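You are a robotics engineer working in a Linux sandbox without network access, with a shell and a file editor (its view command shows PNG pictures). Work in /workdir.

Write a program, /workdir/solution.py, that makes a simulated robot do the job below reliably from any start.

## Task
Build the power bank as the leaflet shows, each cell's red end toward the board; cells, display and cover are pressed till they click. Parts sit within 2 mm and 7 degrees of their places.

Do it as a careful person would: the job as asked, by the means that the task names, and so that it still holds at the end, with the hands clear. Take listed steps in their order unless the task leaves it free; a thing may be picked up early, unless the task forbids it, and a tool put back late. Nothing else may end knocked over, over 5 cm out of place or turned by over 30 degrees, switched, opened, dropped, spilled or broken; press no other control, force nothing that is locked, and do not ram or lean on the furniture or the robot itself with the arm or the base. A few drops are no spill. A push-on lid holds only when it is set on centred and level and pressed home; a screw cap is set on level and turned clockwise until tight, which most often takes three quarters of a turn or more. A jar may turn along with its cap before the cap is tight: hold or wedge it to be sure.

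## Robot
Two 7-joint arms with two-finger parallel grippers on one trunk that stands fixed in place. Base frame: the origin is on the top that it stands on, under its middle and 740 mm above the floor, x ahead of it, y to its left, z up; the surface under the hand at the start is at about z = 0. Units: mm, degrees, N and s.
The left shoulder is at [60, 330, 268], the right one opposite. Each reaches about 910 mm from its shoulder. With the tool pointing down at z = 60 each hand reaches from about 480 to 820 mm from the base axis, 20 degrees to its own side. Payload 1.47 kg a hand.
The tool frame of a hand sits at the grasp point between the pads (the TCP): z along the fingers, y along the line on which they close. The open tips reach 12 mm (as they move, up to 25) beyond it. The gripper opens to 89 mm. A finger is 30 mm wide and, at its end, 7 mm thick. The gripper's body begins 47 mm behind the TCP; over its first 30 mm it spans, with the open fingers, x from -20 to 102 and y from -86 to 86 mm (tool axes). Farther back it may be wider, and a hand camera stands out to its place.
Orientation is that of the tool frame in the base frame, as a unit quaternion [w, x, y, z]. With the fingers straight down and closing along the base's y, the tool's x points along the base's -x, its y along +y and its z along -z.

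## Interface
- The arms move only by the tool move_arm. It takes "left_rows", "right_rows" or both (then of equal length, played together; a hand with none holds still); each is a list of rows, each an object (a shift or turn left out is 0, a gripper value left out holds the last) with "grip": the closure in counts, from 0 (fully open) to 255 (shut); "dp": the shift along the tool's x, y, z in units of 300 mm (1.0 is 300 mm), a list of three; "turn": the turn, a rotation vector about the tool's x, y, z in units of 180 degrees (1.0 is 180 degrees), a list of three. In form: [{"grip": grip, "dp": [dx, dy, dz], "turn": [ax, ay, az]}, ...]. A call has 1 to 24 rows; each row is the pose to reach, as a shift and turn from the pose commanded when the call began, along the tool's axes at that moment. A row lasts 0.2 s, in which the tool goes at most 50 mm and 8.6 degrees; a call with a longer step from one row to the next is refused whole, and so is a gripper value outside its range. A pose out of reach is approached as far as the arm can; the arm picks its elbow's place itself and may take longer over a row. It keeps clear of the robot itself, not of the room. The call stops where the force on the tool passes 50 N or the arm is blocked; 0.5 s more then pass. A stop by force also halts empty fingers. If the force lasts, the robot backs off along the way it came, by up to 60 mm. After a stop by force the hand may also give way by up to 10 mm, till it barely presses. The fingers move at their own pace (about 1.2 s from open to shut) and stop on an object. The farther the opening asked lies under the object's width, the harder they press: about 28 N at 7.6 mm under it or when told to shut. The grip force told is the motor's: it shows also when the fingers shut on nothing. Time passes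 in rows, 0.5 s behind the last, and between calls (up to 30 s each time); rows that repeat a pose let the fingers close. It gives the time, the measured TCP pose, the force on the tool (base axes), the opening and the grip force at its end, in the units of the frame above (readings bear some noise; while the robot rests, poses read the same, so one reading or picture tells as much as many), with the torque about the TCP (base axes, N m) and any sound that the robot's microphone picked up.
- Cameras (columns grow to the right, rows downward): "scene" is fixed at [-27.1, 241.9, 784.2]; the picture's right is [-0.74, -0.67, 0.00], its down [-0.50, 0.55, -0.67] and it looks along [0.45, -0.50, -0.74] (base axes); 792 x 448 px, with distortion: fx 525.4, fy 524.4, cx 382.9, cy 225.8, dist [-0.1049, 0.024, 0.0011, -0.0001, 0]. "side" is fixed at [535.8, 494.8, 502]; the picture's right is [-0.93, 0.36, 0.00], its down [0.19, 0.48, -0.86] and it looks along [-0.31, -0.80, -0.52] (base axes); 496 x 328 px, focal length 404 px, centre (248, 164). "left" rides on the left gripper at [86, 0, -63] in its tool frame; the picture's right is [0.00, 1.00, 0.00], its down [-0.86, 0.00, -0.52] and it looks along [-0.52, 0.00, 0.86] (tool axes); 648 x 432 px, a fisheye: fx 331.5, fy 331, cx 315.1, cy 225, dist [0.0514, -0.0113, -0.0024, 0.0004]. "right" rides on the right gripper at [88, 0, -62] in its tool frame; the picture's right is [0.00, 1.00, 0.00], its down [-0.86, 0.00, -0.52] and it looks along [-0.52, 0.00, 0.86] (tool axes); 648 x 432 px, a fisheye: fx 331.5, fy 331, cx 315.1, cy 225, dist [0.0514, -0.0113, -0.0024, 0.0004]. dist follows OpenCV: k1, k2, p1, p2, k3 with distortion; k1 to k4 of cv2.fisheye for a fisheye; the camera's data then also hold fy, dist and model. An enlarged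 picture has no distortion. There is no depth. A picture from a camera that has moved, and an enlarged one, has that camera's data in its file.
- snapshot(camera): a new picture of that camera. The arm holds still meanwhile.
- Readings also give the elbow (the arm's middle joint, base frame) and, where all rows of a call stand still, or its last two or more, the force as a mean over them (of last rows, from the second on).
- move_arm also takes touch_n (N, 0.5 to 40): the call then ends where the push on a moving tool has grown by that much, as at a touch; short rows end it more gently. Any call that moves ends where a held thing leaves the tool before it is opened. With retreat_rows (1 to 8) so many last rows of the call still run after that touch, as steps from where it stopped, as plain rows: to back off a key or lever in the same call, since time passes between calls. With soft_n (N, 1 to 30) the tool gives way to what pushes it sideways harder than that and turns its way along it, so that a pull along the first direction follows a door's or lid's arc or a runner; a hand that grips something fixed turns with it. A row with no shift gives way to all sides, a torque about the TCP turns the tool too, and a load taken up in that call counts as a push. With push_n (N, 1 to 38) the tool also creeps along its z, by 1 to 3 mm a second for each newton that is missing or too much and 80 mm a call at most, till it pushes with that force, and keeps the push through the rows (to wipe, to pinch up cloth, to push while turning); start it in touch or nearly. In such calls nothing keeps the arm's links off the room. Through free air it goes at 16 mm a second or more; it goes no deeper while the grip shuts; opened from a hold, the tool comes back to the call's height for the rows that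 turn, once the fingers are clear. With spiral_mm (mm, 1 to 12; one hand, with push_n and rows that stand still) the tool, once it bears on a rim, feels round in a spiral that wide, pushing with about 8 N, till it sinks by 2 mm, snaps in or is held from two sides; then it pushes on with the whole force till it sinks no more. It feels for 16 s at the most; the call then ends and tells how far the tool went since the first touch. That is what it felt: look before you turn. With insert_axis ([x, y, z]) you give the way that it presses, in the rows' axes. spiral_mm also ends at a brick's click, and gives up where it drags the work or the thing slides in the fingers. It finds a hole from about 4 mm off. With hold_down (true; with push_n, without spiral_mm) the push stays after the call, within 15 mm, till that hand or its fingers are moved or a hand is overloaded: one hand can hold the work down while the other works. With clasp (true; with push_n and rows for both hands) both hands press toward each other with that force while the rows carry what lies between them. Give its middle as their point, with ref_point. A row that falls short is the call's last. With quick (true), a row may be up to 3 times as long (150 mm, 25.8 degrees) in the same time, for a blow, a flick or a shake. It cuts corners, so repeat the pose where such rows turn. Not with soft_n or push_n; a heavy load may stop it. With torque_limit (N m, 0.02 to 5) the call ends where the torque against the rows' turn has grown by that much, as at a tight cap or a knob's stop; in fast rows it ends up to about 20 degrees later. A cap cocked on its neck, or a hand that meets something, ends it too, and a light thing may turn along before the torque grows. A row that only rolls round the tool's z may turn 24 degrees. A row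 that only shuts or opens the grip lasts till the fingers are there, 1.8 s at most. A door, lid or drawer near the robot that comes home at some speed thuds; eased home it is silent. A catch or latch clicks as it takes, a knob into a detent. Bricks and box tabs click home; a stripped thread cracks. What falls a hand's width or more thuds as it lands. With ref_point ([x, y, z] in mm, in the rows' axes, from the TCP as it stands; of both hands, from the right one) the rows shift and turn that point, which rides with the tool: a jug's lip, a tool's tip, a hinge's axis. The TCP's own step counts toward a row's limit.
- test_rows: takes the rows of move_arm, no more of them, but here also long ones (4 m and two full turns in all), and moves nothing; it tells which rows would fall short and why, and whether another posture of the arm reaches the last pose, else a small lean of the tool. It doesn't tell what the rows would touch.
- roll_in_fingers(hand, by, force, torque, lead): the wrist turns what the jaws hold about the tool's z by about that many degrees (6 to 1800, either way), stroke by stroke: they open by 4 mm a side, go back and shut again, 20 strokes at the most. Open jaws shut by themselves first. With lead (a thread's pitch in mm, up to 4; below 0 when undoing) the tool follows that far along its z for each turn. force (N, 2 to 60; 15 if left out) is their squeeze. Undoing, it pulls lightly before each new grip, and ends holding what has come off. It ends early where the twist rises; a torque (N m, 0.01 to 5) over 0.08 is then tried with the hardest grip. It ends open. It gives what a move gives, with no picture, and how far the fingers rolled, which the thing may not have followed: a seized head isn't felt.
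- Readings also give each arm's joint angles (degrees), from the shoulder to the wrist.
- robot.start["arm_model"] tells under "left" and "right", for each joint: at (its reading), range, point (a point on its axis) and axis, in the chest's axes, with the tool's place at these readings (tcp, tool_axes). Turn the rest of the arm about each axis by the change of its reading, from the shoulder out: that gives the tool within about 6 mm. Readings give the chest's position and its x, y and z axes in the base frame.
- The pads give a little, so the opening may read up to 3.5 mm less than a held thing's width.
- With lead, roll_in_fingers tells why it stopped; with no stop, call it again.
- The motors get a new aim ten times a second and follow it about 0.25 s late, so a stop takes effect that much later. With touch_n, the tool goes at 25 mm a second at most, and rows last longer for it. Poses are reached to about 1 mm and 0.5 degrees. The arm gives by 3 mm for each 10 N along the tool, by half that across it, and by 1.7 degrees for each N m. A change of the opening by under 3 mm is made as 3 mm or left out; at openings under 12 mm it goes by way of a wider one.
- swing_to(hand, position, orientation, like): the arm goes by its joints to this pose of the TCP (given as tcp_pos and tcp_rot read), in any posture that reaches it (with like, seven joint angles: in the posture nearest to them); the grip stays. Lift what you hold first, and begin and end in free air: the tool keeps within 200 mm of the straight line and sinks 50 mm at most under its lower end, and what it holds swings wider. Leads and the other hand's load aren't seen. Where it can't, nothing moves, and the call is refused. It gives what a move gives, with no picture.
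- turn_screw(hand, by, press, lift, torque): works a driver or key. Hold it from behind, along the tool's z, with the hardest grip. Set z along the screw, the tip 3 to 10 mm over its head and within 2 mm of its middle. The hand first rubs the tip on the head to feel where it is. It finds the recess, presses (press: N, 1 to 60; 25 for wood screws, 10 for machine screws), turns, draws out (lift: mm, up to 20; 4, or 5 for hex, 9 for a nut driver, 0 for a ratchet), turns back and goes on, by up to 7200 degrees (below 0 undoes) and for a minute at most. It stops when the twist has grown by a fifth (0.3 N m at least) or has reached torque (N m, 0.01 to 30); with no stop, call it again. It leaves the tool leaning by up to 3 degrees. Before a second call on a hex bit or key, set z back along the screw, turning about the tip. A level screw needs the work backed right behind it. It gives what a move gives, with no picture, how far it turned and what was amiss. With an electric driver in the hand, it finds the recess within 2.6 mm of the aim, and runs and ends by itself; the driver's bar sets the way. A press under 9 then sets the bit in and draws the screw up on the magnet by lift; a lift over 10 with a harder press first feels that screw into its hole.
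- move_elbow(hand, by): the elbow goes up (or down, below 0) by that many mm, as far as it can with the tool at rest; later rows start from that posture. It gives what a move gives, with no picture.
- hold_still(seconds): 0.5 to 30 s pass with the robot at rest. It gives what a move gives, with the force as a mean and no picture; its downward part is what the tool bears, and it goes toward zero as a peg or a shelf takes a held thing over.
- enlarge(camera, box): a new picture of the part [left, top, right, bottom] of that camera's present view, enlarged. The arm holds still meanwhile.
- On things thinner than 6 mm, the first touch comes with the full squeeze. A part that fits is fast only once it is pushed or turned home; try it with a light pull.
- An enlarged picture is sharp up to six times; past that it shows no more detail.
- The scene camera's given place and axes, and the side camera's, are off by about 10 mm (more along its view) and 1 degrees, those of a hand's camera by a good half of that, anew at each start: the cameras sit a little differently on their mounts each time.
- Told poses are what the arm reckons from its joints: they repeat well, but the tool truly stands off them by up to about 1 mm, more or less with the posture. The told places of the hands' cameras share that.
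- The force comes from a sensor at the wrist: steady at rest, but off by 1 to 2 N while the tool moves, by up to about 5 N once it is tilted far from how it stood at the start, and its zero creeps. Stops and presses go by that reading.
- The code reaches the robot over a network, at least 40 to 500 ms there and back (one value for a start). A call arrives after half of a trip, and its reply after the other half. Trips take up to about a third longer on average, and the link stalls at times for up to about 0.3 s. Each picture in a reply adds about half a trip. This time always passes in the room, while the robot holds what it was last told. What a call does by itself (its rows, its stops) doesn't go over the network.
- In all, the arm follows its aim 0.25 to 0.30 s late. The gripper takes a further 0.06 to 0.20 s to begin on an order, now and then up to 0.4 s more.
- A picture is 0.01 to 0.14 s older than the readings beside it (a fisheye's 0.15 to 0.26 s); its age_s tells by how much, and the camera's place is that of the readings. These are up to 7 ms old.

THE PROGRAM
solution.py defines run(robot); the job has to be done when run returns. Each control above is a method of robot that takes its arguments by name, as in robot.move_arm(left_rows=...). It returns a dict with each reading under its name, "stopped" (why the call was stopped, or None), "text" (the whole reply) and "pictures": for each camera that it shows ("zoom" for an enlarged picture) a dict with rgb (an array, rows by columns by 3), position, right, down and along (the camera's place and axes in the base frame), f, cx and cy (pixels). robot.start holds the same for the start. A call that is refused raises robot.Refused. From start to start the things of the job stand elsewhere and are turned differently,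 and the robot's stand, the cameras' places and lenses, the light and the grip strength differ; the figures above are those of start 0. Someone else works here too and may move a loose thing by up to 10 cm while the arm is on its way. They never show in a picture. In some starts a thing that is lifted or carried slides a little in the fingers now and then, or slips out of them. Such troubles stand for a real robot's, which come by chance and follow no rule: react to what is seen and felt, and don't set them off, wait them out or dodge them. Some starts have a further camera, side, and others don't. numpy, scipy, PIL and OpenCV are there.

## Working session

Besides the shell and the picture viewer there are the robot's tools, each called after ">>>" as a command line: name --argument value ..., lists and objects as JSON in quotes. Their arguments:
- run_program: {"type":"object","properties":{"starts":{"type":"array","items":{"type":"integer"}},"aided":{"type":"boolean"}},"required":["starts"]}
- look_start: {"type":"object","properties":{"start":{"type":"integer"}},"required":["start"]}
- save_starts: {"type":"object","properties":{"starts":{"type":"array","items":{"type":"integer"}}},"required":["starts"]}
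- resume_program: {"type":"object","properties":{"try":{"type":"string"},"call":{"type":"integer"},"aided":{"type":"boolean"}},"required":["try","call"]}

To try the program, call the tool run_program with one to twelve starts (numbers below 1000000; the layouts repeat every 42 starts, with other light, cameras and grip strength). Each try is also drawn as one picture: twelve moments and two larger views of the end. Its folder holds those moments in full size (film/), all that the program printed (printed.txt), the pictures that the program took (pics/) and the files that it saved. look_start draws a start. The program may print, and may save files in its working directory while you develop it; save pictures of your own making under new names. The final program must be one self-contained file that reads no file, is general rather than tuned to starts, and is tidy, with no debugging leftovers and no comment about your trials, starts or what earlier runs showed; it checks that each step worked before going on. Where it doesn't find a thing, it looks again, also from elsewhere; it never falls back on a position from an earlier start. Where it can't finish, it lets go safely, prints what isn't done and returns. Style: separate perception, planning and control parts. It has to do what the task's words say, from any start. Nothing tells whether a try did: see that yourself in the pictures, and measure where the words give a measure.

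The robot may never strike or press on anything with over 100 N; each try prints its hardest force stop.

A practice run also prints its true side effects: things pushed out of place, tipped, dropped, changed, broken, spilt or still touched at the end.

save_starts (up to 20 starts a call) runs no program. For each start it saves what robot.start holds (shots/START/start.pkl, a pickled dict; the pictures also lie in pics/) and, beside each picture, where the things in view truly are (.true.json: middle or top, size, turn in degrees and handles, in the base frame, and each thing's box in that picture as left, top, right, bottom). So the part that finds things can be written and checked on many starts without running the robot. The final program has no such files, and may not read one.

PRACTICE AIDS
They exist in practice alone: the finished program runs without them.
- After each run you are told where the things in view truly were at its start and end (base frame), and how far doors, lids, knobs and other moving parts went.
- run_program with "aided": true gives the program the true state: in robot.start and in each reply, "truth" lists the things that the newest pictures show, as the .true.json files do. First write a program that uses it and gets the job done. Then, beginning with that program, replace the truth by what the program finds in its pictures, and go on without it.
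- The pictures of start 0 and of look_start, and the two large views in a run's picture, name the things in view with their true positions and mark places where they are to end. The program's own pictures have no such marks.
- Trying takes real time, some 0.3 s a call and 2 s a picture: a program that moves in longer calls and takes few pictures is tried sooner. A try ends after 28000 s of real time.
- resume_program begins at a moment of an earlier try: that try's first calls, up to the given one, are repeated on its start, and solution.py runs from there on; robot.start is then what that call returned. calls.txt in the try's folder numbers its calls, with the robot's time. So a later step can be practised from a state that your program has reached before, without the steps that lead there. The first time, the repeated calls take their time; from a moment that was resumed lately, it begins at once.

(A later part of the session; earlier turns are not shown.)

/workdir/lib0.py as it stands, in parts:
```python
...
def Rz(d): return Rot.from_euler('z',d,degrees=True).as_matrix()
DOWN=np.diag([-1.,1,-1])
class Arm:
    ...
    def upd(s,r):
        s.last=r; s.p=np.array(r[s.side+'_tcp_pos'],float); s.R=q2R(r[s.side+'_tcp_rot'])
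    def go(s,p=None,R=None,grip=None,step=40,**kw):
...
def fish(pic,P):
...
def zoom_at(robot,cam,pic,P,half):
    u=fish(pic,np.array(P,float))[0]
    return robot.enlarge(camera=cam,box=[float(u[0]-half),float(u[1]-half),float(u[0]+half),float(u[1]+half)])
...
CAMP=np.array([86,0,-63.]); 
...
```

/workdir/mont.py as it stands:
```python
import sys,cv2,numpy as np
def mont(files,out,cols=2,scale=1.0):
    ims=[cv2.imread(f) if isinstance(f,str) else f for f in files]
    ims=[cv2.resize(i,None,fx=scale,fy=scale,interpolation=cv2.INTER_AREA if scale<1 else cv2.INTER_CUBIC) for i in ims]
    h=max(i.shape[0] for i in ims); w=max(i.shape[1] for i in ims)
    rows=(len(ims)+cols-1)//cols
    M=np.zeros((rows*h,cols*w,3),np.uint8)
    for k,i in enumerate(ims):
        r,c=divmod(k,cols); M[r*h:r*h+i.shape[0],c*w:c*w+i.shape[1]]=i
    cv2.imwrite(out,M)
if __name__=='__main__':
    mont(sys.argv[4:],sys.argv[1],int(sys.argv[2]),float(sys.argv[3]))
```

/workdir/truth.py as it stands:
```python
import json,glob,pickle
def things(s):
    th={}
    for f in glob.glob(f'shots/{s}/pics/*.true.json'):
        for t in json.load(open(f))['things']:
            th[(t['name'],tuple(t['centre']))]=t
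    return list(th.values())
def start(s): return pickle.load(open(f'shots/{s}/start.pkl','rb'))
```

```bash
cd /workdir; ls runs/006_start23; head -45 runs/006_start23/printed.txt | cut -c1-200
```

```text
calls.txt
data.pkl
film
film.png
pics
printed.txt
solution.py
clock: 4.5
left_tcp_pos: [350.3, 330.0, 301.2]
left_tcp_rot: [0.001, 0.341, 0.94, 0.0]
left_wrist_force: [0.1, -0.3, 0.1]
left_torque: [0.05, 0.02, 0.0]
left_width: 88.8
left_finger_force: 0.0
left_joint angles: [74.6, -64.4, -43.2, 134.0, -38.9, 99.9, -175.3]
left_elbow: [29.1, 579.1, 429.1]
right_tcp_pos: [380.3, -250.0, 250.0]
right_tcp_rot: [0.0, 0.0, 1.0, -0.002]
right_wrist_force: [-0.1, -0.3, -0.3]
right_torque: [0.06, -0.02, 0.02]
right_width: 88.8
right_finger_force: 0.0
right_joint angles: [-27.5, -35.2, 34.5, 139.1, 19.9, 72.1, 175.4]
right_elbow: [-45.0, -242.2, 532.0]
chest position: [0.1, 0.1, 268.1]
chest axes: [[1.0, 0.0, 0.0], [0.0, 1.0, 0.0], [0.0, 0.0, 1.0]]
[ 329. -138.  142.] [329.2, -137.8, 142.0] [-35.8, -51.6, 66.4, 148.0, 50.0, 68.8, 175.7] [-86.9, -164.1, 467.0]
[ 403. -138.  140.] [403.3, -136.7, 140.5] [-93.4, -44.8, 100.9, 110.1, 42.9, 99.0, 169.7] [124.1, -120.0, 468.9]
[ 339. -161.  142.] [338.9, -162.7, 141.8] [-36.4, -47.9, 63.7, 149.6, 46.9, 65.7, 128.5] [-75.0, -171.8, 482.1]
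[ 362. -171.  142.] [362.1, -169.5, 141.6] [-34.5, -34.6, 60.5, 147.7, 36.2, 57.2, 89.0] [-33.9, -209.9, 524.1]
[ 362. -108.  143.] [361.7, -109.5, 142.8] [-51.6, -42.6, 89.6, 127.7, 21.6, 70.9, 111.9] [-22.0, -142.0, 483.9]
[ 385. -161.  142.] [385.1, -160.4, 141.3] [-29.2, -22.6, 55.9, 145.0, 24.5, 50.3, 53.2] [7.0, -249.7, 550.0]
[ 368. -139.  146.] [368.6, -139.0, 147.1] [-14.7, -29.3, 51.2, 152.3, 22.7, 41.2, 28.2] [-41.0, -261.1, 539.9]
[ 369. -139.  177.] [368.8, -138.5, 177.0] [-36.4, -37.7, 61.8, 140.7, 36.8, 64.7, 101.7] [-40.9, -197.9, 515.1]
[ 421. -138.  150.] [421.6, -138.8, 150.5] [-61.1, -46.9, 79.2, 132.7, 50.3, 68.8, 169.8] [5.0, -124.0, 474.9]
[ 495. -138.  148.] [495.2, -137.4, 148.1] [-116.2, -50.2, 113.7, 86.3, 42.8, 105.0, 172.2] [208.0, -136.9, 439.0]
[ 438. -166.  150.] [436.9, -166.4, 149.1] [-58.6, -25.7, 78.2, 134.5, 31.2, 55.7, 119.6] [43.1, -203.0, 536.8]
[ 470. -166.  150.] [471.0, -166.2, 151.5] [-72.4, -6.2, 93.3, 129.9, 7.8, 49.8, 75.7] [99.9, -281.0, 558.9]
[ 439. -129.  153.] [438.8, -128.7, 152.3] [-39.2, -23.6, 73.7, 141.9, 5.9, 36.2, 60.6] [10.9, -225.0, 542.1]
[ 439. -129.  182.] [438.5, -128.8, 182.5] [-53.7, -24.4, 76.1, 129.2, 27.7, 59.7, 106.6] [35.9, -211.2, 539.9]
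[292.  98.  91.] [318.6, 54.2, 108.5] [-48.5, -66.1, 87.5, 122.0, 68.1, 79.6, 175.4] [-78.0, -95.1, 388.9]
[329.  98.  79.] [320.0, 57.7, 106.5] [-51.2, -69.3, 86.7, 119.7, 70.4, 85.1, 175.3] [-70.0, -83.9, 374.2]
[290. 101.  91.] [289.0, 100.5, 91.4] [-47.9, -57.8, 96.3, 118.0, 63.1, 70.8, 140.7] [-70.0, -109.1, 419.0]
[286. 101.  91.] [286.5, 101.1, 91.1] [-48.8, -48.8, 101.4, 119.1, 55.7, 63.3, 84.4] [-50.8, -125.0, 453.1]
[262. 113.  85.] [262.4, 113.3, 84.9] [-44.9, -42.1, 112.4, 118.9, 23.2, 50.0, 86.4] [-55.1, -147.0, 471.9]
[262. 113. 115.] [262.1, 112.8, 114.4] [-45.4, -40.4, 102.5, 119.2, 46.4, 60.4, 133.4] [-42.9, -153.2, 484.1]
[363.  78.  88.] [338.5, 86.8, 94.5] [-55.3, -62.2, 94.8, 114.7, 66.2, 74.8, 175.4] [-45.9, -85.0, 401.0]
[400.  78.  76.] [338.5, 86.9, 94.8] [-55.4, -62.1, 94.8, 114.6, 66.0, 74.8, 175.3] [-44.9, -85.0, 401.0]
[361.  81.  88.] [360.9, 82.0, 88.1] [-60.4, -57.4, 99.7, 113.3, 62.4, 69.9, 134.0] [-19.1, -86.0, 418.8]
[357.  81.  88.] [356.9, 79.8, 88.1] [-61.4, -49.1, 104.8, 114.9, 54.7, 63.2, 78.1] [-6.0, -103.9, 450.0]
[333.  93.  82.] [333.6, 93.3, 81.3] [-50.5, -51.6, 107.6, 117.4, 36.4, 50.6, 69.8] [-54.0, -113.1, 438.1]
[334.  93. 111.] [334.0, 93.4, 111.6] [-55.8, -50.4, 99.7, 114.3, 55.4, 67.7, 120.8] [-26.9, -110.1, 447.9]
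```

```bash
cd /workdir; cat > tmp/kin0.py <<'E'
import sys; sys.path.insert(0,'.')
from truth import *
from lib0 import *
log,shots=pickle.load(open('runs/006_start23/data.pkl','rb'))
d=start(23); m=d['arm_model']['right']; print(m); print(d['chest position'])
pts=np.array(m['point'])+d['chest position']; ax=np.array(m['axis']); ax/=np.linalg.norm(ax,axis=1)[:,None]; at=np.array(m['at'])
tcp=np.array(m['tcp'])+d['chest position']; TA=np.array(m['tool_axes']).T
def fk(q):
    R=np.eye(3); t=np.zeros(3); P=[];A=[]
    for i in range(7):
        p=R@pts[i]+t; a=R@ax[i]; P.append(p);A.append(a)
        Ri=Rot.from_rotvec(a*np.radians(q[i]-at[i])).as_matrix()
        R=Ri@R; t=Ri@(t-p)+p
    return R@tcp+t,R@TA,np.array(P),np.array(A)
p,R,P,A=fk(np.zeros(7)); print(np.round(P,1),np.round(A,3),p,np.round(R,3))
def step(q,pt,Rt):
    for it in range(4):
        p,R,P,A=fk(q)
        J=np.vstack([np.cross(A,p-P).T/300,A.T])
        e=np.r_[(pt-p)/300,Rot.from_matrix(Rt@R.T).as_rotvec()]
        q=q+np.degrees(np.linalg.pinv(J)@e)
    return q
for q0,p0,R0,p1,R1,q1,el in log[:22]:
    q=np.array(q0); rv=Rot.from_matrix(R0.T@R1).as_rotvec()
    for s in np.linspace(0,1,30): q=step(q,p0+s*(p1-p0),R0@Rot.from_rotvec(s*rv).as_matrix())
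    print(np.round(fk(q0)[0]-p0,1),np.round(q),np.round(np.array(q1)-q))
E
python3 tmp/kin0.py
```

```text
{'at': [-53.19, -35.67, 39.86, 124.39, 21.95, 84.84, 158.84], 'range': [[-175.0, 175.0], [-116.0, 118.0], [-175.0, 175.0], [-3.0, 181.0], [-175.0, 175.0], [-95.0, 178.0], [-175.0, 175.0]], 'point': [[60.0, -330.0, 0.0], [60.0, -330.0, 0.0], [-42.4, -193.2, 238.1], [4.2, -199.2, 261.6], [338.9, -297.4, 302.5], [338.9, -297.4, 302.5], [409.8, -324.9, 205.6]], 'axis': [[0.0, 0.0, 1.0], [0.8007, 0.5991, 0.0], [-0.3494, 0.4669, 0.8124], [0.3027, 0.8767, -0.3737], [0.9291, -0.3589, -0.0893], [0.3602, 0.9329, -0.0016], [0.0, -0.0017, -1.0]], 'slides': [False, False, False, False, False, False, False], 'tcp': [409.8, -325.1, 55.8], 'tool_axes': [[-1.0, -0.0008, 0.0], [-0.0008, 1.0, -0.0017], [0.0, -0.0017, -1.0]]}
[0.1, 0.1, 268.1]
[[  60.1 -329.9  268.1]
 [  60.1 -329.9  268.1]
 [  60.1 -329.9  561.2]
 [ 112.7 -329.9  561.2]
 [  35.2 -329.9  903.7]
 [  35.2 -329.9  903.7]
 [ -40.8 -329.9 1000.7]] [[ 0.  0.  1.]
 [ 0.  1.  0.]
 [-0. -0.  1.]
 [ 0.  1.  0.]
 [-0. -0.  1.]
 [ 0.  1.  0.]
 [-0. -0.  1.]] [ -40.83146833 -329.94708285 1150.46744074] [[-1. -0. -0.]
 [ 0. -1. -0.]
 [-0. -0.  1.]]
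[0.4 0.2 0.1] [-19. -33.  54. 150.  33.  55. 190.] [-16. -18.  12.  -2.  17.  13. -14.]
[0.3 0.  0.6] [-96. -38. 107. 111.  38.  94. 174.] [ 2. -7. -6. -1.  5.  5. -5.]
[ 0.  -0.1  0.2] [-37. -48.  64. 149.  47.  66. 128.] [ 0.  0. -0.  0. -0. -0.  0.]
[0.3 0.  0.5] [-35. -36.  61. 148.  37.  58.  88.] [ 0.  1. -0. -0. -1. -0.  1.]
[ 0.6 -0.1  0.5] [-52. -42.  90. 128.  22.  71. 111.] [-0. -0.  0. -0. -0.  0.  0.]
[0.1 0.5 0.4] [-30. -23.  57. 145.  25.  51.  53.] [ 1.  0. -1.  0. -0. -1. -0.]
[0.3 0.3 0.6] [-15. -30.  52. 153.  23.  41.  27.] [ 0.  0. -1. -0. -1.  0.  1.]
[-0.1 -0.7 -0.2] [-36. -37.  61. 141.  36.  64. 102.] [-1. -0.  0. -0.  1.  0. -1.]
[0.2 0.  0.4] [-61. -47.  79. 133.  51.  69. 170.] [-0.  0. -0.  0. -0. -0.  0.]
[ 0.4 -0.1  0. ] [-116.  -51.  113.   86.   43.  106.  172.] [-0.  1.  0.  0. -0. -1.  0.]
[0.8 0.3 0.4] [-59. -26.  78. 135.  32.  56. 119.] [-0.  1.  0. -0. -0. -0.  0.]
[0.4 0.1 0.5] [-73.  -7.  94. 130.   9.  50.  75.] [ 1.  1. -1. -0. -1. -0.  1.]
[ 0.1  0.1 -0.1] [-39. -24.  73. 142.   6.  36.  60.] [-1.  0.  1. -0. -0.  0.  0.]
[ 0.4 -0.3  0.4] [-54. -24.  77. 129.  27.  60. 107.] [ 1. -0. -1.  0.  0. -0. -0.]
[-0.1 -0.2  0.2] [-49. -53.  99. 119.  59.  67. 202.] [  0. -13. -11.   3.   9.  13. -27.]
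[0.6 0.4 0. ] [-83. -63. 106.  93.  69. 105. 192.] [ 32.  -6. -20.  27.   1. -19. -17.]
[-0.2 -0.4  0.2] [-47. -67.  91. 117.  70.  79. 138.] [-1. 10.  5.  1. -7. -8.  3.]
[ 0.8 -0.1  0.3] [-49. -49. 101. 119.  56.  63.  85.] [-0.  0.  0. -0. -0. -0. -0.]
[-0.   0.3  0.2] [-39. -57. 102. 118.  42.  58.  73.] [ -6.  15.  10.   1. -19.  -8.  13.]
[0.6 0.2 0.3] [-46. -40. 103. 119.  46.  60. 133.] [ 0. -0. -0.  0.  0.  0.  0.]
[-0.4  0.  -0.2] [-61. -55. 101. 114.  60.  68. 195.] [  5.  -7.  -6.   1.   6.   7. -19.]
[-0.2  0.7  0.3] [-97. -64. 112.  81.  66. 105. 191.] [ 42.   2. -17.  33.   0. -30. -16.]
```

```bash
cd /workdir; python3 - <<'E'
import pickle,numpy as np
from mont import mont
log,shots=pickle.load(open('runs/006_start23/data.pkl','rb'))
S=shots[1:]
print([(i,s[0],round(s[4]['f'])) for i,s in enumerate(S)])
mont([S[i][4]['rgb'][:,:,::-1].copy() for i in (0,4,9,19,20,22,34,36,37)],'tmp/a.png',3,0.75)
E
```

```text
[(0, 'case', 686), (1, 'case', 1650), (2, 'case', 1656), (3, 'case', 1754), (4, 'case', 685), (5, 'case', 685), (6, 'case', 1671), (7, 'case', 1654), (8, 'case', 1752), (9, 'case', 686), (10, 'case', 1692), (11, 'case', 1656), (12, 'case', 1754), (13, 'case', 684), (14, 'case', 686), (15, 'case', 1675), (16, 'case', 1643), (17, 'case', 1752), (18, 'case', 686), (19, 'cover', 686), (20, 'cover', 686), (21, 'cover', 685), (22, 'cover', 686), (23, 'cover', 686), (24, 'board', 1775), (25, 'board', 1797), (26, 'board', 1955), (27, 'board', 1955), (28, 'board', 1955), (29, 'display', 1921), (30, 'display', 1921), (31, 'display', 1955), (32, 'display', 1955), (33, 'display', 1955), (34, 'cell', 1296), (35, 'cell', 1295), (36, 'cell', 1294), (37, 'cell', 1295), (38, 'cell', 1295)]
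```

View /workdir/tmp/a.png

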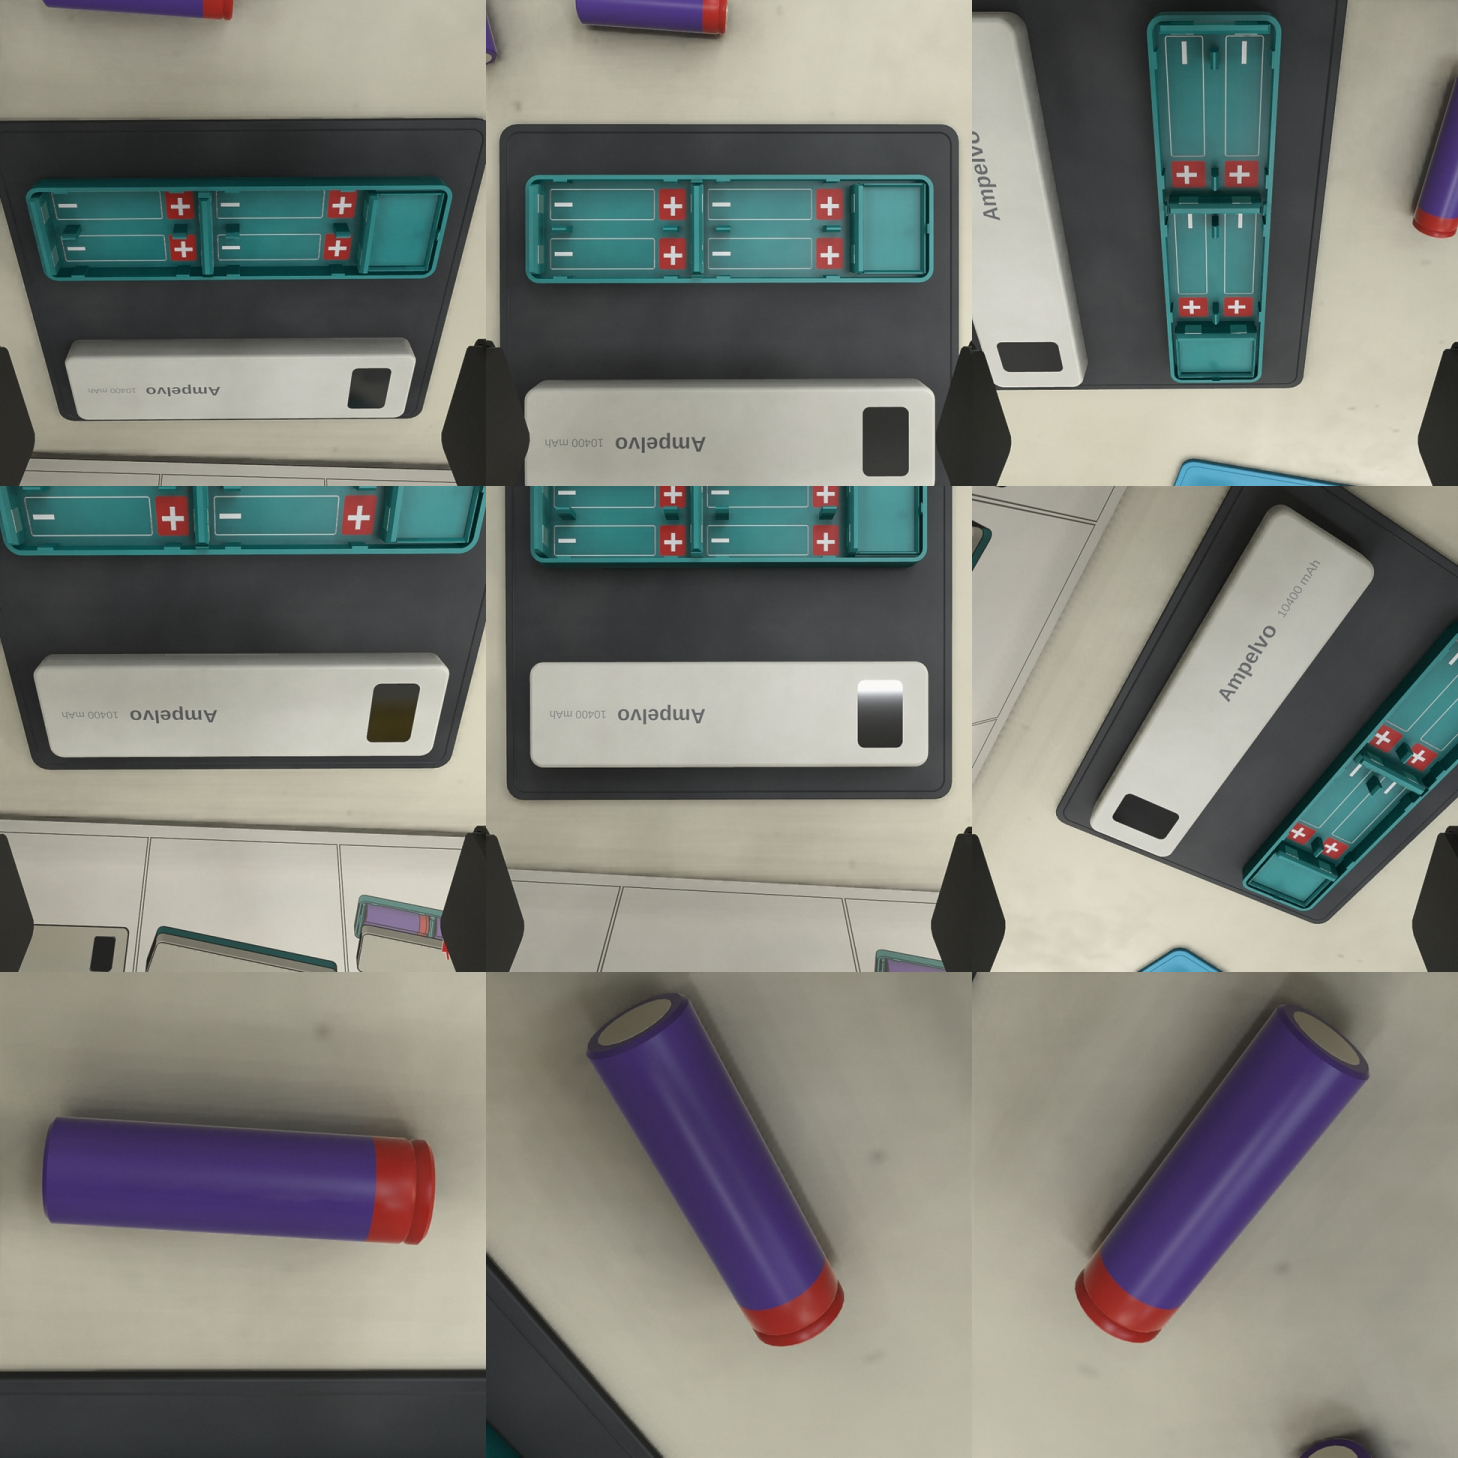

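```bash
cd /workdir; cat > tmp/cal0.py <<'E'
import sys; sys.path.insert(0,'.')
from lib0 import *
from scipy.optimize import least_squares
from scipy import ndimage as ni
log,shots=pickle.load(open('runs/006_start23/data.pkl','rb'))
S=shots[1:]
def cam(pic,x):
    R=np.stack([pic['right'],pic['down'],pic['along']],1)
    u,_,vt=np.linalg.svd(R); R=u@vt
    R2=R@Rot.from_rotvec(np.radians(x[3:6])).as_matrix()
    return dict(pic,position=pic['position']+R@x[:3],right=R2[:,0],down=R2[:,1],along=R2[:,2],f=pic['f']*(1+x[6]/100))
G=np.array([[372,-94,5],[352,-94,5],[372,-163,5],[352,-163,5.]])
obs=[]
for i in range(19):
    pic=S[i][4]; im=pic['rgb'].astype(float)
    red=(im[...,0]>1.6*im[...,1])&(im[...,0]>60)
    red=ni.binary_opening(red)
    lab,n=ni.label(ni.binary_fill_holes(red)&~red)
    for k in range(1,n+1):
        m=lab==k
        if m.sum()<60: continue
        m2=ni.binary_dilation(m,iterations=2); w=np.clip(im[...,1]-np.median(im[...,1][m2&~m]),0,None)*m2
        c=np.array(ni.center_of_mass(w))[::-1]
        d=np.linalg.norm(fish(pic,G)-c,axis=1); j=d.argmin()
        if d[j]<pic['f']*12/230: obs.append((i,j,c))
print(len(obs))
def res(x):
    P=x[7:].reshape(4,3)
    return np.r_[np.concatenate([(fish(cam(S[i][4],x),P[j])[0]-c)*230/S[i][4]['f'] for i,j,c in obs]),x[6]*1]
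if __name__=='__main__':
    s=least_squares(res,np.r_[np.zeros(7),G.ravel()],loss='soft_l1',f_scale=.2)
    print(np.round(s.x[:7],3),np.round(s.x[7:].reshape(4,3),2))
    r=s.fun[:-1].reshape(-1,2)
    for i in range(19): print(i,np.round([r[k] for k,o in enumerate(obs) if o[0]==i],2).tolist())
    np.save('tmp/cal23.npy',s.x[:7])
E
python3 tmp/cal0.py
```

```text
56
[-0.955  3.763  3.64   0.086  0.491 -0.988  0.017] [[ 372.17  -91.72    4.88]
 [ 350.1   -92.28    4.86]
 [ 373.78 -162.19    5.06]
 [ 351.73 -162.72    5.09]]
0 [[0.31, 0.09], [0.27, 0.05], [0.22, 0.12]]
1 [[0.35, 0.04], [0.38, 0.09]]
2 [[0.29, 0.08], [0.28, 0.15]]
3 [[0.21, 0.04], [0.18, 0.08]]
4 [[-0.17, -0.06], [-0.1, -0.13], [-0.0, -0.16], [-0.1, 0.01]]
5 [[-0.06, -0.06], [-0.05, -0.06], [-0.01, 0.05], [0.0, 0.11]]
6 [[-0.13, -0.13], [-0.12, -0.08]]
7 [[-0.15, -0.21], [-0.12, -0.22]]
8 [[-0.12, -0.23], [-0.1, -0.23], [-0.05, -0.09], [-0.04, -0.04]]
9 [[-0.1, 0.02], [-0.04, 0.0], [-0.05, 0.06], [-0.04, 0.06]]
10 [[-0.11, -0.03], [-0.1, -0.04]]
11 [[-0.09, -0.05], [-0.06, -0.09]]
12 [[-0.08, -0.14], [-0.01, -0.17], [-0.12, -0.14], [-0.1, -0.15]]
13 [[0.48, 0.0], [0.62, 0.07], [0.49, -0.03], [0.57, 0.08]]
14 [[-0.15, -0.0], [-0.14, 0.0], [-0.12, -0.09], [-0.08, -0.08]]
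15 [[0.01, 0.01], [0.02, 0.05]]
16 [[-0.08, 0.12], [-0.09, 0.17]]
17 [[-0.01, 0.09], [-0.03, 0.14], [-0.11, 0.04]]
18 [[0.12, 0.25], [0.14, 0.17], [0.15, 0.23], [0.16, 0.18]]
```

```bash
cd /workdir; cat > tmp/ortho.py <<'E'
import sys; sys.path.insert(0,'.'); sys.path.insert(0,'tmp')
from lib0 import *
from cal0 import cam,S
from mont import mont
X=np.load('tmp/cal23.npy')
def ortho(pic,c,yaw,z,xr,yr,s,grid=5,gain=1):
    xs=np.arange(xr[0],xr[1],1/s); ys=np.arange(yr[1],yr[0],-1/s)
    A,B=np.meshgrid(xs,ys)
    P=np.stack([A,B,0*A+z],-1).reshape(-1,3)@Rz(yaw).T+c
    u=fish(pic,P).astype(np.float32).reshape(len(ys),len(xs),2)
    im=cv2.remap(pic['rgb'][:,:,::-1].copy(),u[...,0],u[...,1],cv2.INTER_CUBIC)
    im=(255*(im/255.)**(1/gain)).astype(np.uint8)
    for x in range(int(np.ceil(xr[0]/grid))*grid,int(xr[1]),grid):
        cv2.putText(im,str(x),(int((x-xr[0])*s)-8,10),0,.35,(0,255,255))
        for y in range(int(np.ceil(yr[0]/grid))*grid,int(yr[1]),grid):
            im[int(round((yr[1]-y)*s))-1:int(round((yr[1]-y)*s))+1,int(round((x-xr[0])*s))-1:int(round((x-xr[0])*s))+1]=(0,255,255)
    for y in range(int(np.ceil(yr[0]/grid))*grid,int(yr[1]),grid): cv2.putText(im,str(y),(0,int((yr[1]-y)*s)+4),0,.35,(0,255,255))
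    return im
if __name__=='__main__':
    c=np.array([362.2,-138,3]); yaw=-88.7
    ims=[ortho(cam(S[4][4],X),c,yaw,z,(-95,95),(-28,28),9) for z in (2,13)]
    ims+=[ortho(cam(S[0][4],X),c,yaw,13,(-95,95),(-28,28),9)]
    mont(ims,'tmp/a.png',1,1)
E
python3 tmp/ortho.py
```

```text
56
```

View /workdir/tmp/a.png

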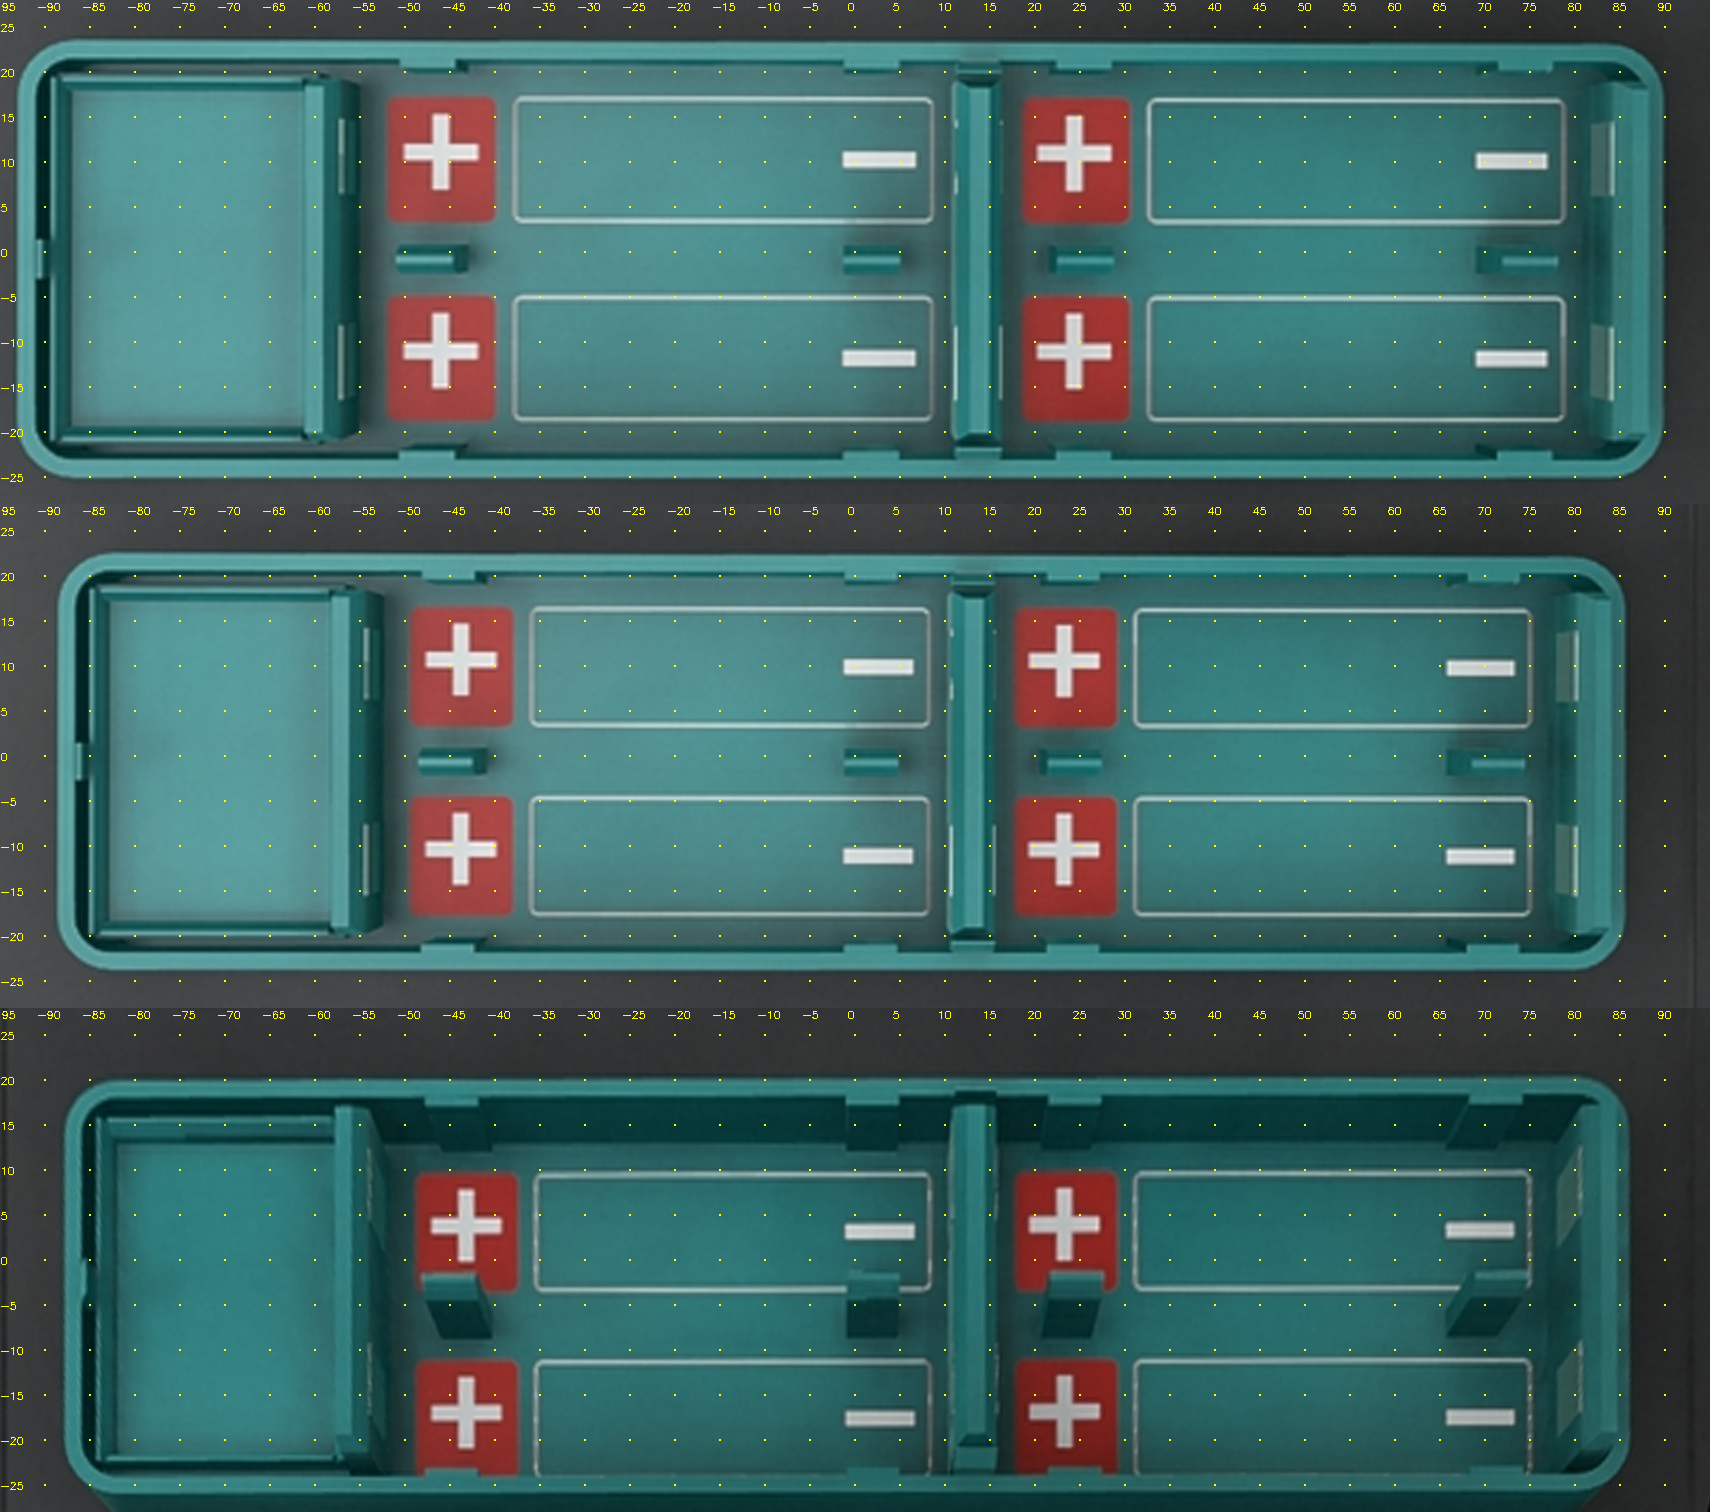

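```bash
cd /workdir; cat > ex.py <<'E'
def R2q(R):
    q=Rot.from_matrix(R).as_quat(); return [q[3],q[0],q[1],q[2]]
def run(robot):
    L=Arm(robot,'left'); A=Arm(robot,'right')
    L.go([350,200,300],Rz(20)@DOWN)
    r=robot.swing_to(hand='right',position=[380,-330,250],orientation=R2q(Rz(180)@DOWN),like=[0,-20,0,130,0,70,0]); print(r['right_joint angles'],r['clock']); A.upd(r)
    r=robot.swing_to(hand='right',position=[380,-330,250],orientation=R2q(Rz(180)@DOWN),like=[-40,-30,40,130,20,70,0]); print(r['right_joint angles'],r['clock']); A.upd(r)
    r=robot.swing_to(hand='right',position=[380,-330,250],orientation=R2q(Rz(180)@DOWN),like=[0,-20,0,130,0,70,0]); print(r['right_joint angles'],r['clock']); A.upd(r)
    A.go([330,-250,60],Rz(180)@DOWN)
    print('fine')
    for d in ([0,0,0],[.3,0,0],[.3,0,0],[.3,0,0],[-.3,0,0],[-.3,0,0],[0,.3,0],[0,.3,0],[0,-.3,0],[0,0,-10],[0,0,10],[0,0,-10],[0,0,10],[20,0,0],[-20,0,0],[0,20,0],[0,-20,0],[0,0,0],[0,0,0]):
        p0=A.p.copy(); r=A.go(A.p+d); print(d,np.round(A.p-p0-d,2),A.p,r['right_tcp_rot'])
    for g in (0,50,100,120,150,175,200,220,255):
        A.go([330,-250,35]); r=A.go(grip=g); w=r['right_width']
        r=A.go([330,-250,0],touch_n=3,step=2)
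        r2=robot.hold_still(seconds=0.5); A.upd(r2)
        print(g,w,r['right_tcp_pos'],r['right_wrist_force'],r2['right_tcp_pos'],r2['right_wrist_force'],r['clock'])
    print(r['text'])
    A.go([330,-250,150])
    for yaw in (180,90):
        A.go([330,-250,150],Rz(yaw)@DOWN)
        # left camera looks along -y at the right gripper
        along=np.array([0,-1.,0]); right=np.array([1.,0,0]); down=np.cross(along,right)
        Rc=np.stack([right,down,along],1); Rm=np.array([[0,1,0],[-.857,0,-.516],[-.516,0,.857]]).T
        R=Rc@Rm.T; R=Rot.from_matrix(R).as_matrix()
        p=np.array([330,130,260])-R@CAMP
        if yaw==180:
            r=robot.swing_to(hand='left',position=list(p),orientation=R2q(R)); L.upd(r); print(r['left_tcp_pos'],r['left_joint angles'])
        for g in (0,120,200):
            A.go(grip=g); pic=robot.snapshot(camera='left')['pictures']['left']
            zoom_at(robot,'left',pic,[330,-250,260],140)
            robot.snapshot(camera='right')
    A.go([400,-400,100],Rz(180)@DOWN,grip=255)
    Rw=Rot.from_euler('x',-40,degrees=True).as_matrix()@Rz(100)@DOWN
    A.go([400,-450,100],Rw)
    r=A.go([400,-520,100],touch_n=3,step=3); print(A.p,A.R[:,2],r['right_wrist_force'],r['right_joint angles'])
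    robot.snapshot(camera='scene')
    A.go([400,-400,100])
E
cat lib0.py ex.py > solution.py
```

```text
(no output)
```

>>> run_program --starts '[13]' --aided true

```text
start 13: the program ran to its end; ended at 127 s after 93 calls; force stops 0; side effects: none; picture: runs/007_start13/film.png
truly, at the start (base frame, mm): power bank case middle [366.0, -131.0, 10.0], turned -89.0 degrees; charger board middle [398.0, 56.0, 14.0], turned -77.0 degrees; purple cell middle [535.0, -292.0, 9.0], turned -92.0 degrees; purple cell middle [293.0, -198.0, 11.0], turned -163.0 degrees; purple cell middle [238.0, -115.0, 9.0], turned 133.0 degrees; purple cell middle [402.0, -452.0, 9.0], turned 23.0 degrees; charge display middle [470.0, 73.0, 14.0], turned -77.0 degrees; power bank cover middle [458.0, -129.0, 10.0], turned -89.0 degrees; power bank leaflet middle [645.0, -175.0, 133.0], turned -93.0 degrees; small parts mat middle [431.0, 64.0, 5.0], turned -77.0 degrees; cell mat middle [399.0, -323.0, 4.0], turned -90.0 degrees; black work mat middle [408.0, -130.0, 2.0], turned -89.0 degrees; scrap tray middle [399.0, 213.0, 11.0], turned -90.0 degrees; orange phone leaflet middle [633.0, 398.0, 133.0], turned -90.0 degrees
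truly, at the end (base frame, mm): power bank case middle [367.0, -131.0, 10.0], turned -88.0 degrees; charger board middle [398.0, 56.0, 14.0], turned -77.0 degrees; purple cell middle [535.0, -292.0, 9.0], turned -92.0 degrees; purple cell middle [292.0, -197.0, 11.0], turned -162.0 degrees; purple cell middle [238.0, -115.0, 9.0], turned 133.0 degrees; purple cell middle [402.0, -452.0, 9.0], turned 23.0 degrees; charge display middle [470.0, 73.0, 14.0], turned -77.0 degrees; power bank cover middle [458.0, -129.0, 10.0], turned -89.0 degrees; cell mat middle [399.0, -323.0, 4.0], turned -90.0 degrees; black work mat middle [409.0, -130.0, 2.0], turned -89.0 degrees; small parts mat middle [431.0, 64.0, 5.0], turned -77.0 degrees; power bank leaflet middle [645.0, -175.0, 133.0], turned -93.0 degrees; scrap tray middle [399.0, 213.0, 11.0], turned -90.0 degrees
ked; the commanded pose now lies on the row's line, as far along as the tool got
150 36.7 [330.6, -250.1, 27.2] [0.0, -0.2, 1.2] [330.5, -250.1, 27.2] [0.2, -0.1, 1.1] 60.4
stopped stopped in row 6 (right hand): the force on the tool changed by as much as was asked; the commanded pose now lies on the row's line, as far along as the tool got
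175 28.1 [330.2, -250.2, 28.0] [-0.2, -0.1, 0.9] [330.2, -250.2, 28.0] [0.1, -0.2, 0.9] 66.2
stopped stopped in row 6 (right hand): the force on the tool changed by as much as was asked; the commanded pose now lies on the row's line, as far along as the tool got
200 18.7 [329.9, -250.1, 27.8] [-0.4, -0.3, 1.1] [329.9, -250.1, 27.9] [-0.1, -0.2, 0.9] 71.8
stopped stopped in row 8 (right hand): the force on the tool changed by as much as was asked; the commanded pose now lies on the row's line, as far along as the tool got
220 12.1 [329.6, -250.3, 25.0] [-0.7, -0.3, 1.0] [329.7, -250.3, 25.1] [-0.8, -0.3, 0.8] 77.7
stopped stopped in row 8 (right hand): the force on the tool changed by as much as was asked; the commanded pose now lies on the row's line, as far along as the tool got
255 0.0 [329.8, -249.7, 24.2] [-0.4, -0.3, 0.9] [329.9, -249.7, 24.2] [-0.3, -0.1, 0.7] 83.9
clock: 83.9
left_tcp_pos: [349.3, 200.0, 299.9]
left_tcp_rot: [-0.001, -0.172, 0.985, -0.003]
left_wrist_force: [-0.4, 0.8, 0.1]
left_torque: [-0.12, -0.06, -0.01]
left_width: 88.9
left_finger_force: 0.0
left_joint angles: [2.0, -33.6, 16.9, 134.1, 9.8, 78.5, -145.9]
left_elbow: [-61.0, 319.1, 540.0]
right_tcp_pos: [329.8, -249.7, 24.2]
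right_tcp_rot: [-0.001, 1.0, 0.0, 0.0]
right_wrist_force: [-0.4, -0.3, 0.9]
right_torque: [0.03, 0.03, 0.0]
right_width: 0.0
right_finger_force: 21.8
right_joint angles: [5.8, -7.6, 12.0, 167.2, 4.7, 20.3, 13.3]
right_elbow: [71.0, -318.1, 565.0]
right joints allow a turn about the tool's z of: [170.0, -200.0]
chest position: [0.1, -0.2, 268.0]
chest axes: [[1.0, 0.0, 0.0], [0.0, 1.0, 0.0], [0.0, 0.0, 1.0]]
stopped in row 8 (right hand): the force on the tool changed by as much as was asked; the commanded pose now lies on the row's line, as far along as the tool got
[330.1, 31.6, 301.7] [18.8, -34.0, 6.1, 152.1, 73.0, 58.0, 73.9]
stopped stopped in row 9 (right hand): the force on the tool changed by as much as was asked; the commanded pose now lies on the row's line, as far along as the tool got
[ 399.1 -468.9   99.7] [ 0.0065999  -0.64383959 -0.76513203] [-0.2, -0.1, 0.0] [-37.9, -5.7, 33.7, 151.5, -56.8, 45.8, 121.4]
```

```bash
cd /workdir; head -36 runs/007_start13/printed.txt | grep -v ^stopped| cut -c1-200; ls runs/007_start13/pics/*.png | xargs -n1 basename | tr '\n' ' '; python3 mont.py tmp/a.png 3 0.8 runs/007_start13/pics/*zoom.png;  python3 mont.py tmp/b.png 2 1 $(ls runs/007_start13/pics/*right.png | tail -3) $(ls runs/007_start13/pics/*scene.png | tail -1)
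```

```text
[-1.0, -30.4, 0.7, 141.5, 0.4, 69.0, -0.5] 6.5
[-29.6, -34.0, 24.6, 141.1, 14.3, 71.0, -13.6] 8.1
[-0.1, -30.5, 0.2, 141.5, -0.1, 69.0, 0.1] 9.7
fine
[0, 0, 0] [-0.1 -0.2  0.1] [ 330.3 -249.9   60.5] [0.001, 1.0, 0.0, 0.001]
[0.3, 0, 0] [-0.2  0.   0. ] [ 330.4 -249.9   60.5] [0.001, 1.0, 0.0, 0.0]
[0.3, 0, 0] [-0.3  0.   0. ] [ 330.4 -249.9   60.5] [0.001, 1.0, 0.0, 0.0]
[0.3, 0, 0] [-0.3  0.   0. ] [ 330.4 -249.9   60.5] [0.001, 1.0, 0.0, 0.0]
[-0.3, 0, 0] [0.3 0.  0. ] [ 330.4 -249.9   60.5] [0.001, 1.0, 0.0, 0.0]
[-0.3, 0, 0] [0.3 0.  0. ] [ 330.4 -249.9   60.5] [0.001, 1.0, 0.0, 0.0]
[0, 0.3, 0] [ 0.  -0.3  0. ] [ 330.4 -249.9   60.5] [0.001, 1.0, 0.0, 0.0]
[0, 0.3, 0] [ 0.  -0.3  0. ] [ 330.4 -249.9   60.5] [0.001, 1.0, 0.0, 0.0]
[0, -0.3, 0] [0.  0.3 0. ] [ 330.4 -249.9   60.5] [0.001, 1.0, 0.0, 0.0]
[0, 0, -10] [-0.4  0.6 -0.1] [ 330.  -249.3   50.4] [0.001, 1.0, 0.0, 0.0]
[0, 0, 10] [ 0.4 -0.2  0.6] [ 330.4 -249.5   61. ] [0.001, 1.0, 0.0, 0.002]
[0, 0, -10] [-0.2  0.  -0.1] [ 330.2 -249.5   50.9] [0.001, 1.0, 0.0, 0.0]
[0, 0, 10] [-0.4 -0.3 -0.4] [ 329.8 -249.8   60.5] [0.001, 1.0, 0.0, 0.001]
[20, 0, 0] [ 0.7  0.2 -0.1] [ 350.5 -249.6   60.4] [0.001, 1.0, 0.0, -0.001]
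[-20, 0, 0] [0.  0.3 0.1] [ 330.5 -249.3   60.5] [0.001, 1.0, 0.0, 0.001]
[0, 20, 0] [-1.   0.1 -0.1] [ 329.5 -229.2   60.4] [0.002, 1.0, 0.0, 0.0]
[0, -20, 0] [0.5 0.  0. ] [ 330.  -249.2   60.4] [0.0, 1.0, 0.0, 0.001]
[0, 0, 0] [ 0.   0.2 -0.1] [ 330.  -249.    60.3] [0.001, 1.0, 0.0, 0.0]
[0, 0, 0] [0.  0.  0.1] [ 330.  -249.    60.4] [0.001, 1.0, 0.0, 0.0]
0 88.9 [330.6, -250.3, 23.9] [0.0, -0.8, 1.6] [330.6, -250.2, 24.0] [-0.3, -1.0, 1.6] 36.3
50 72.2 [330.1, -250.4, 20.9] [-0.1, 0.0, 0.8] [330.1, -250.5, 20.9] [0.2, 0.1, 0.7] 42.8
100 53.8 [330.1, -249.9, 25.1] [-0.1, 0.3, 0.7] [330.0, -250.0, 25.1] [0.0, 0.1, 0.5] 48.8
120 46.8 [329.8, -249.5, 26.0] [0.0, -0.4, 0.8] [329.7, -249.5, 26.0] [0.2, -0.1, 0.5] 54.5
150 36.7 [330.6, -250.1, 27.2] [0.0, -0.2, 1.2] [330.5, -250.1, 27.2] [0.2, -0.1, 1.1] 60.4
175 28.1 [330.2, -250.2, 28.0] [-0.2, -0.1, 0.9] [330.2, -250.2, 28.0] [0.1, -0.2, 0.9] 66.2
000_left.png 000_right.png 000_scene.png 000_side.png 081_left.png 082_zoom.png 083_right.png 086_left.png 087_zoom.png 088_right.png 090_left.png 091_zoom.png 092_right.png 096_left.png 097_zoom.png 098_right.png 100_left.png 101_zoom.png 103_right.png 105_left.png 106_zoom.png 107_right.png 112_scene.png 
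```

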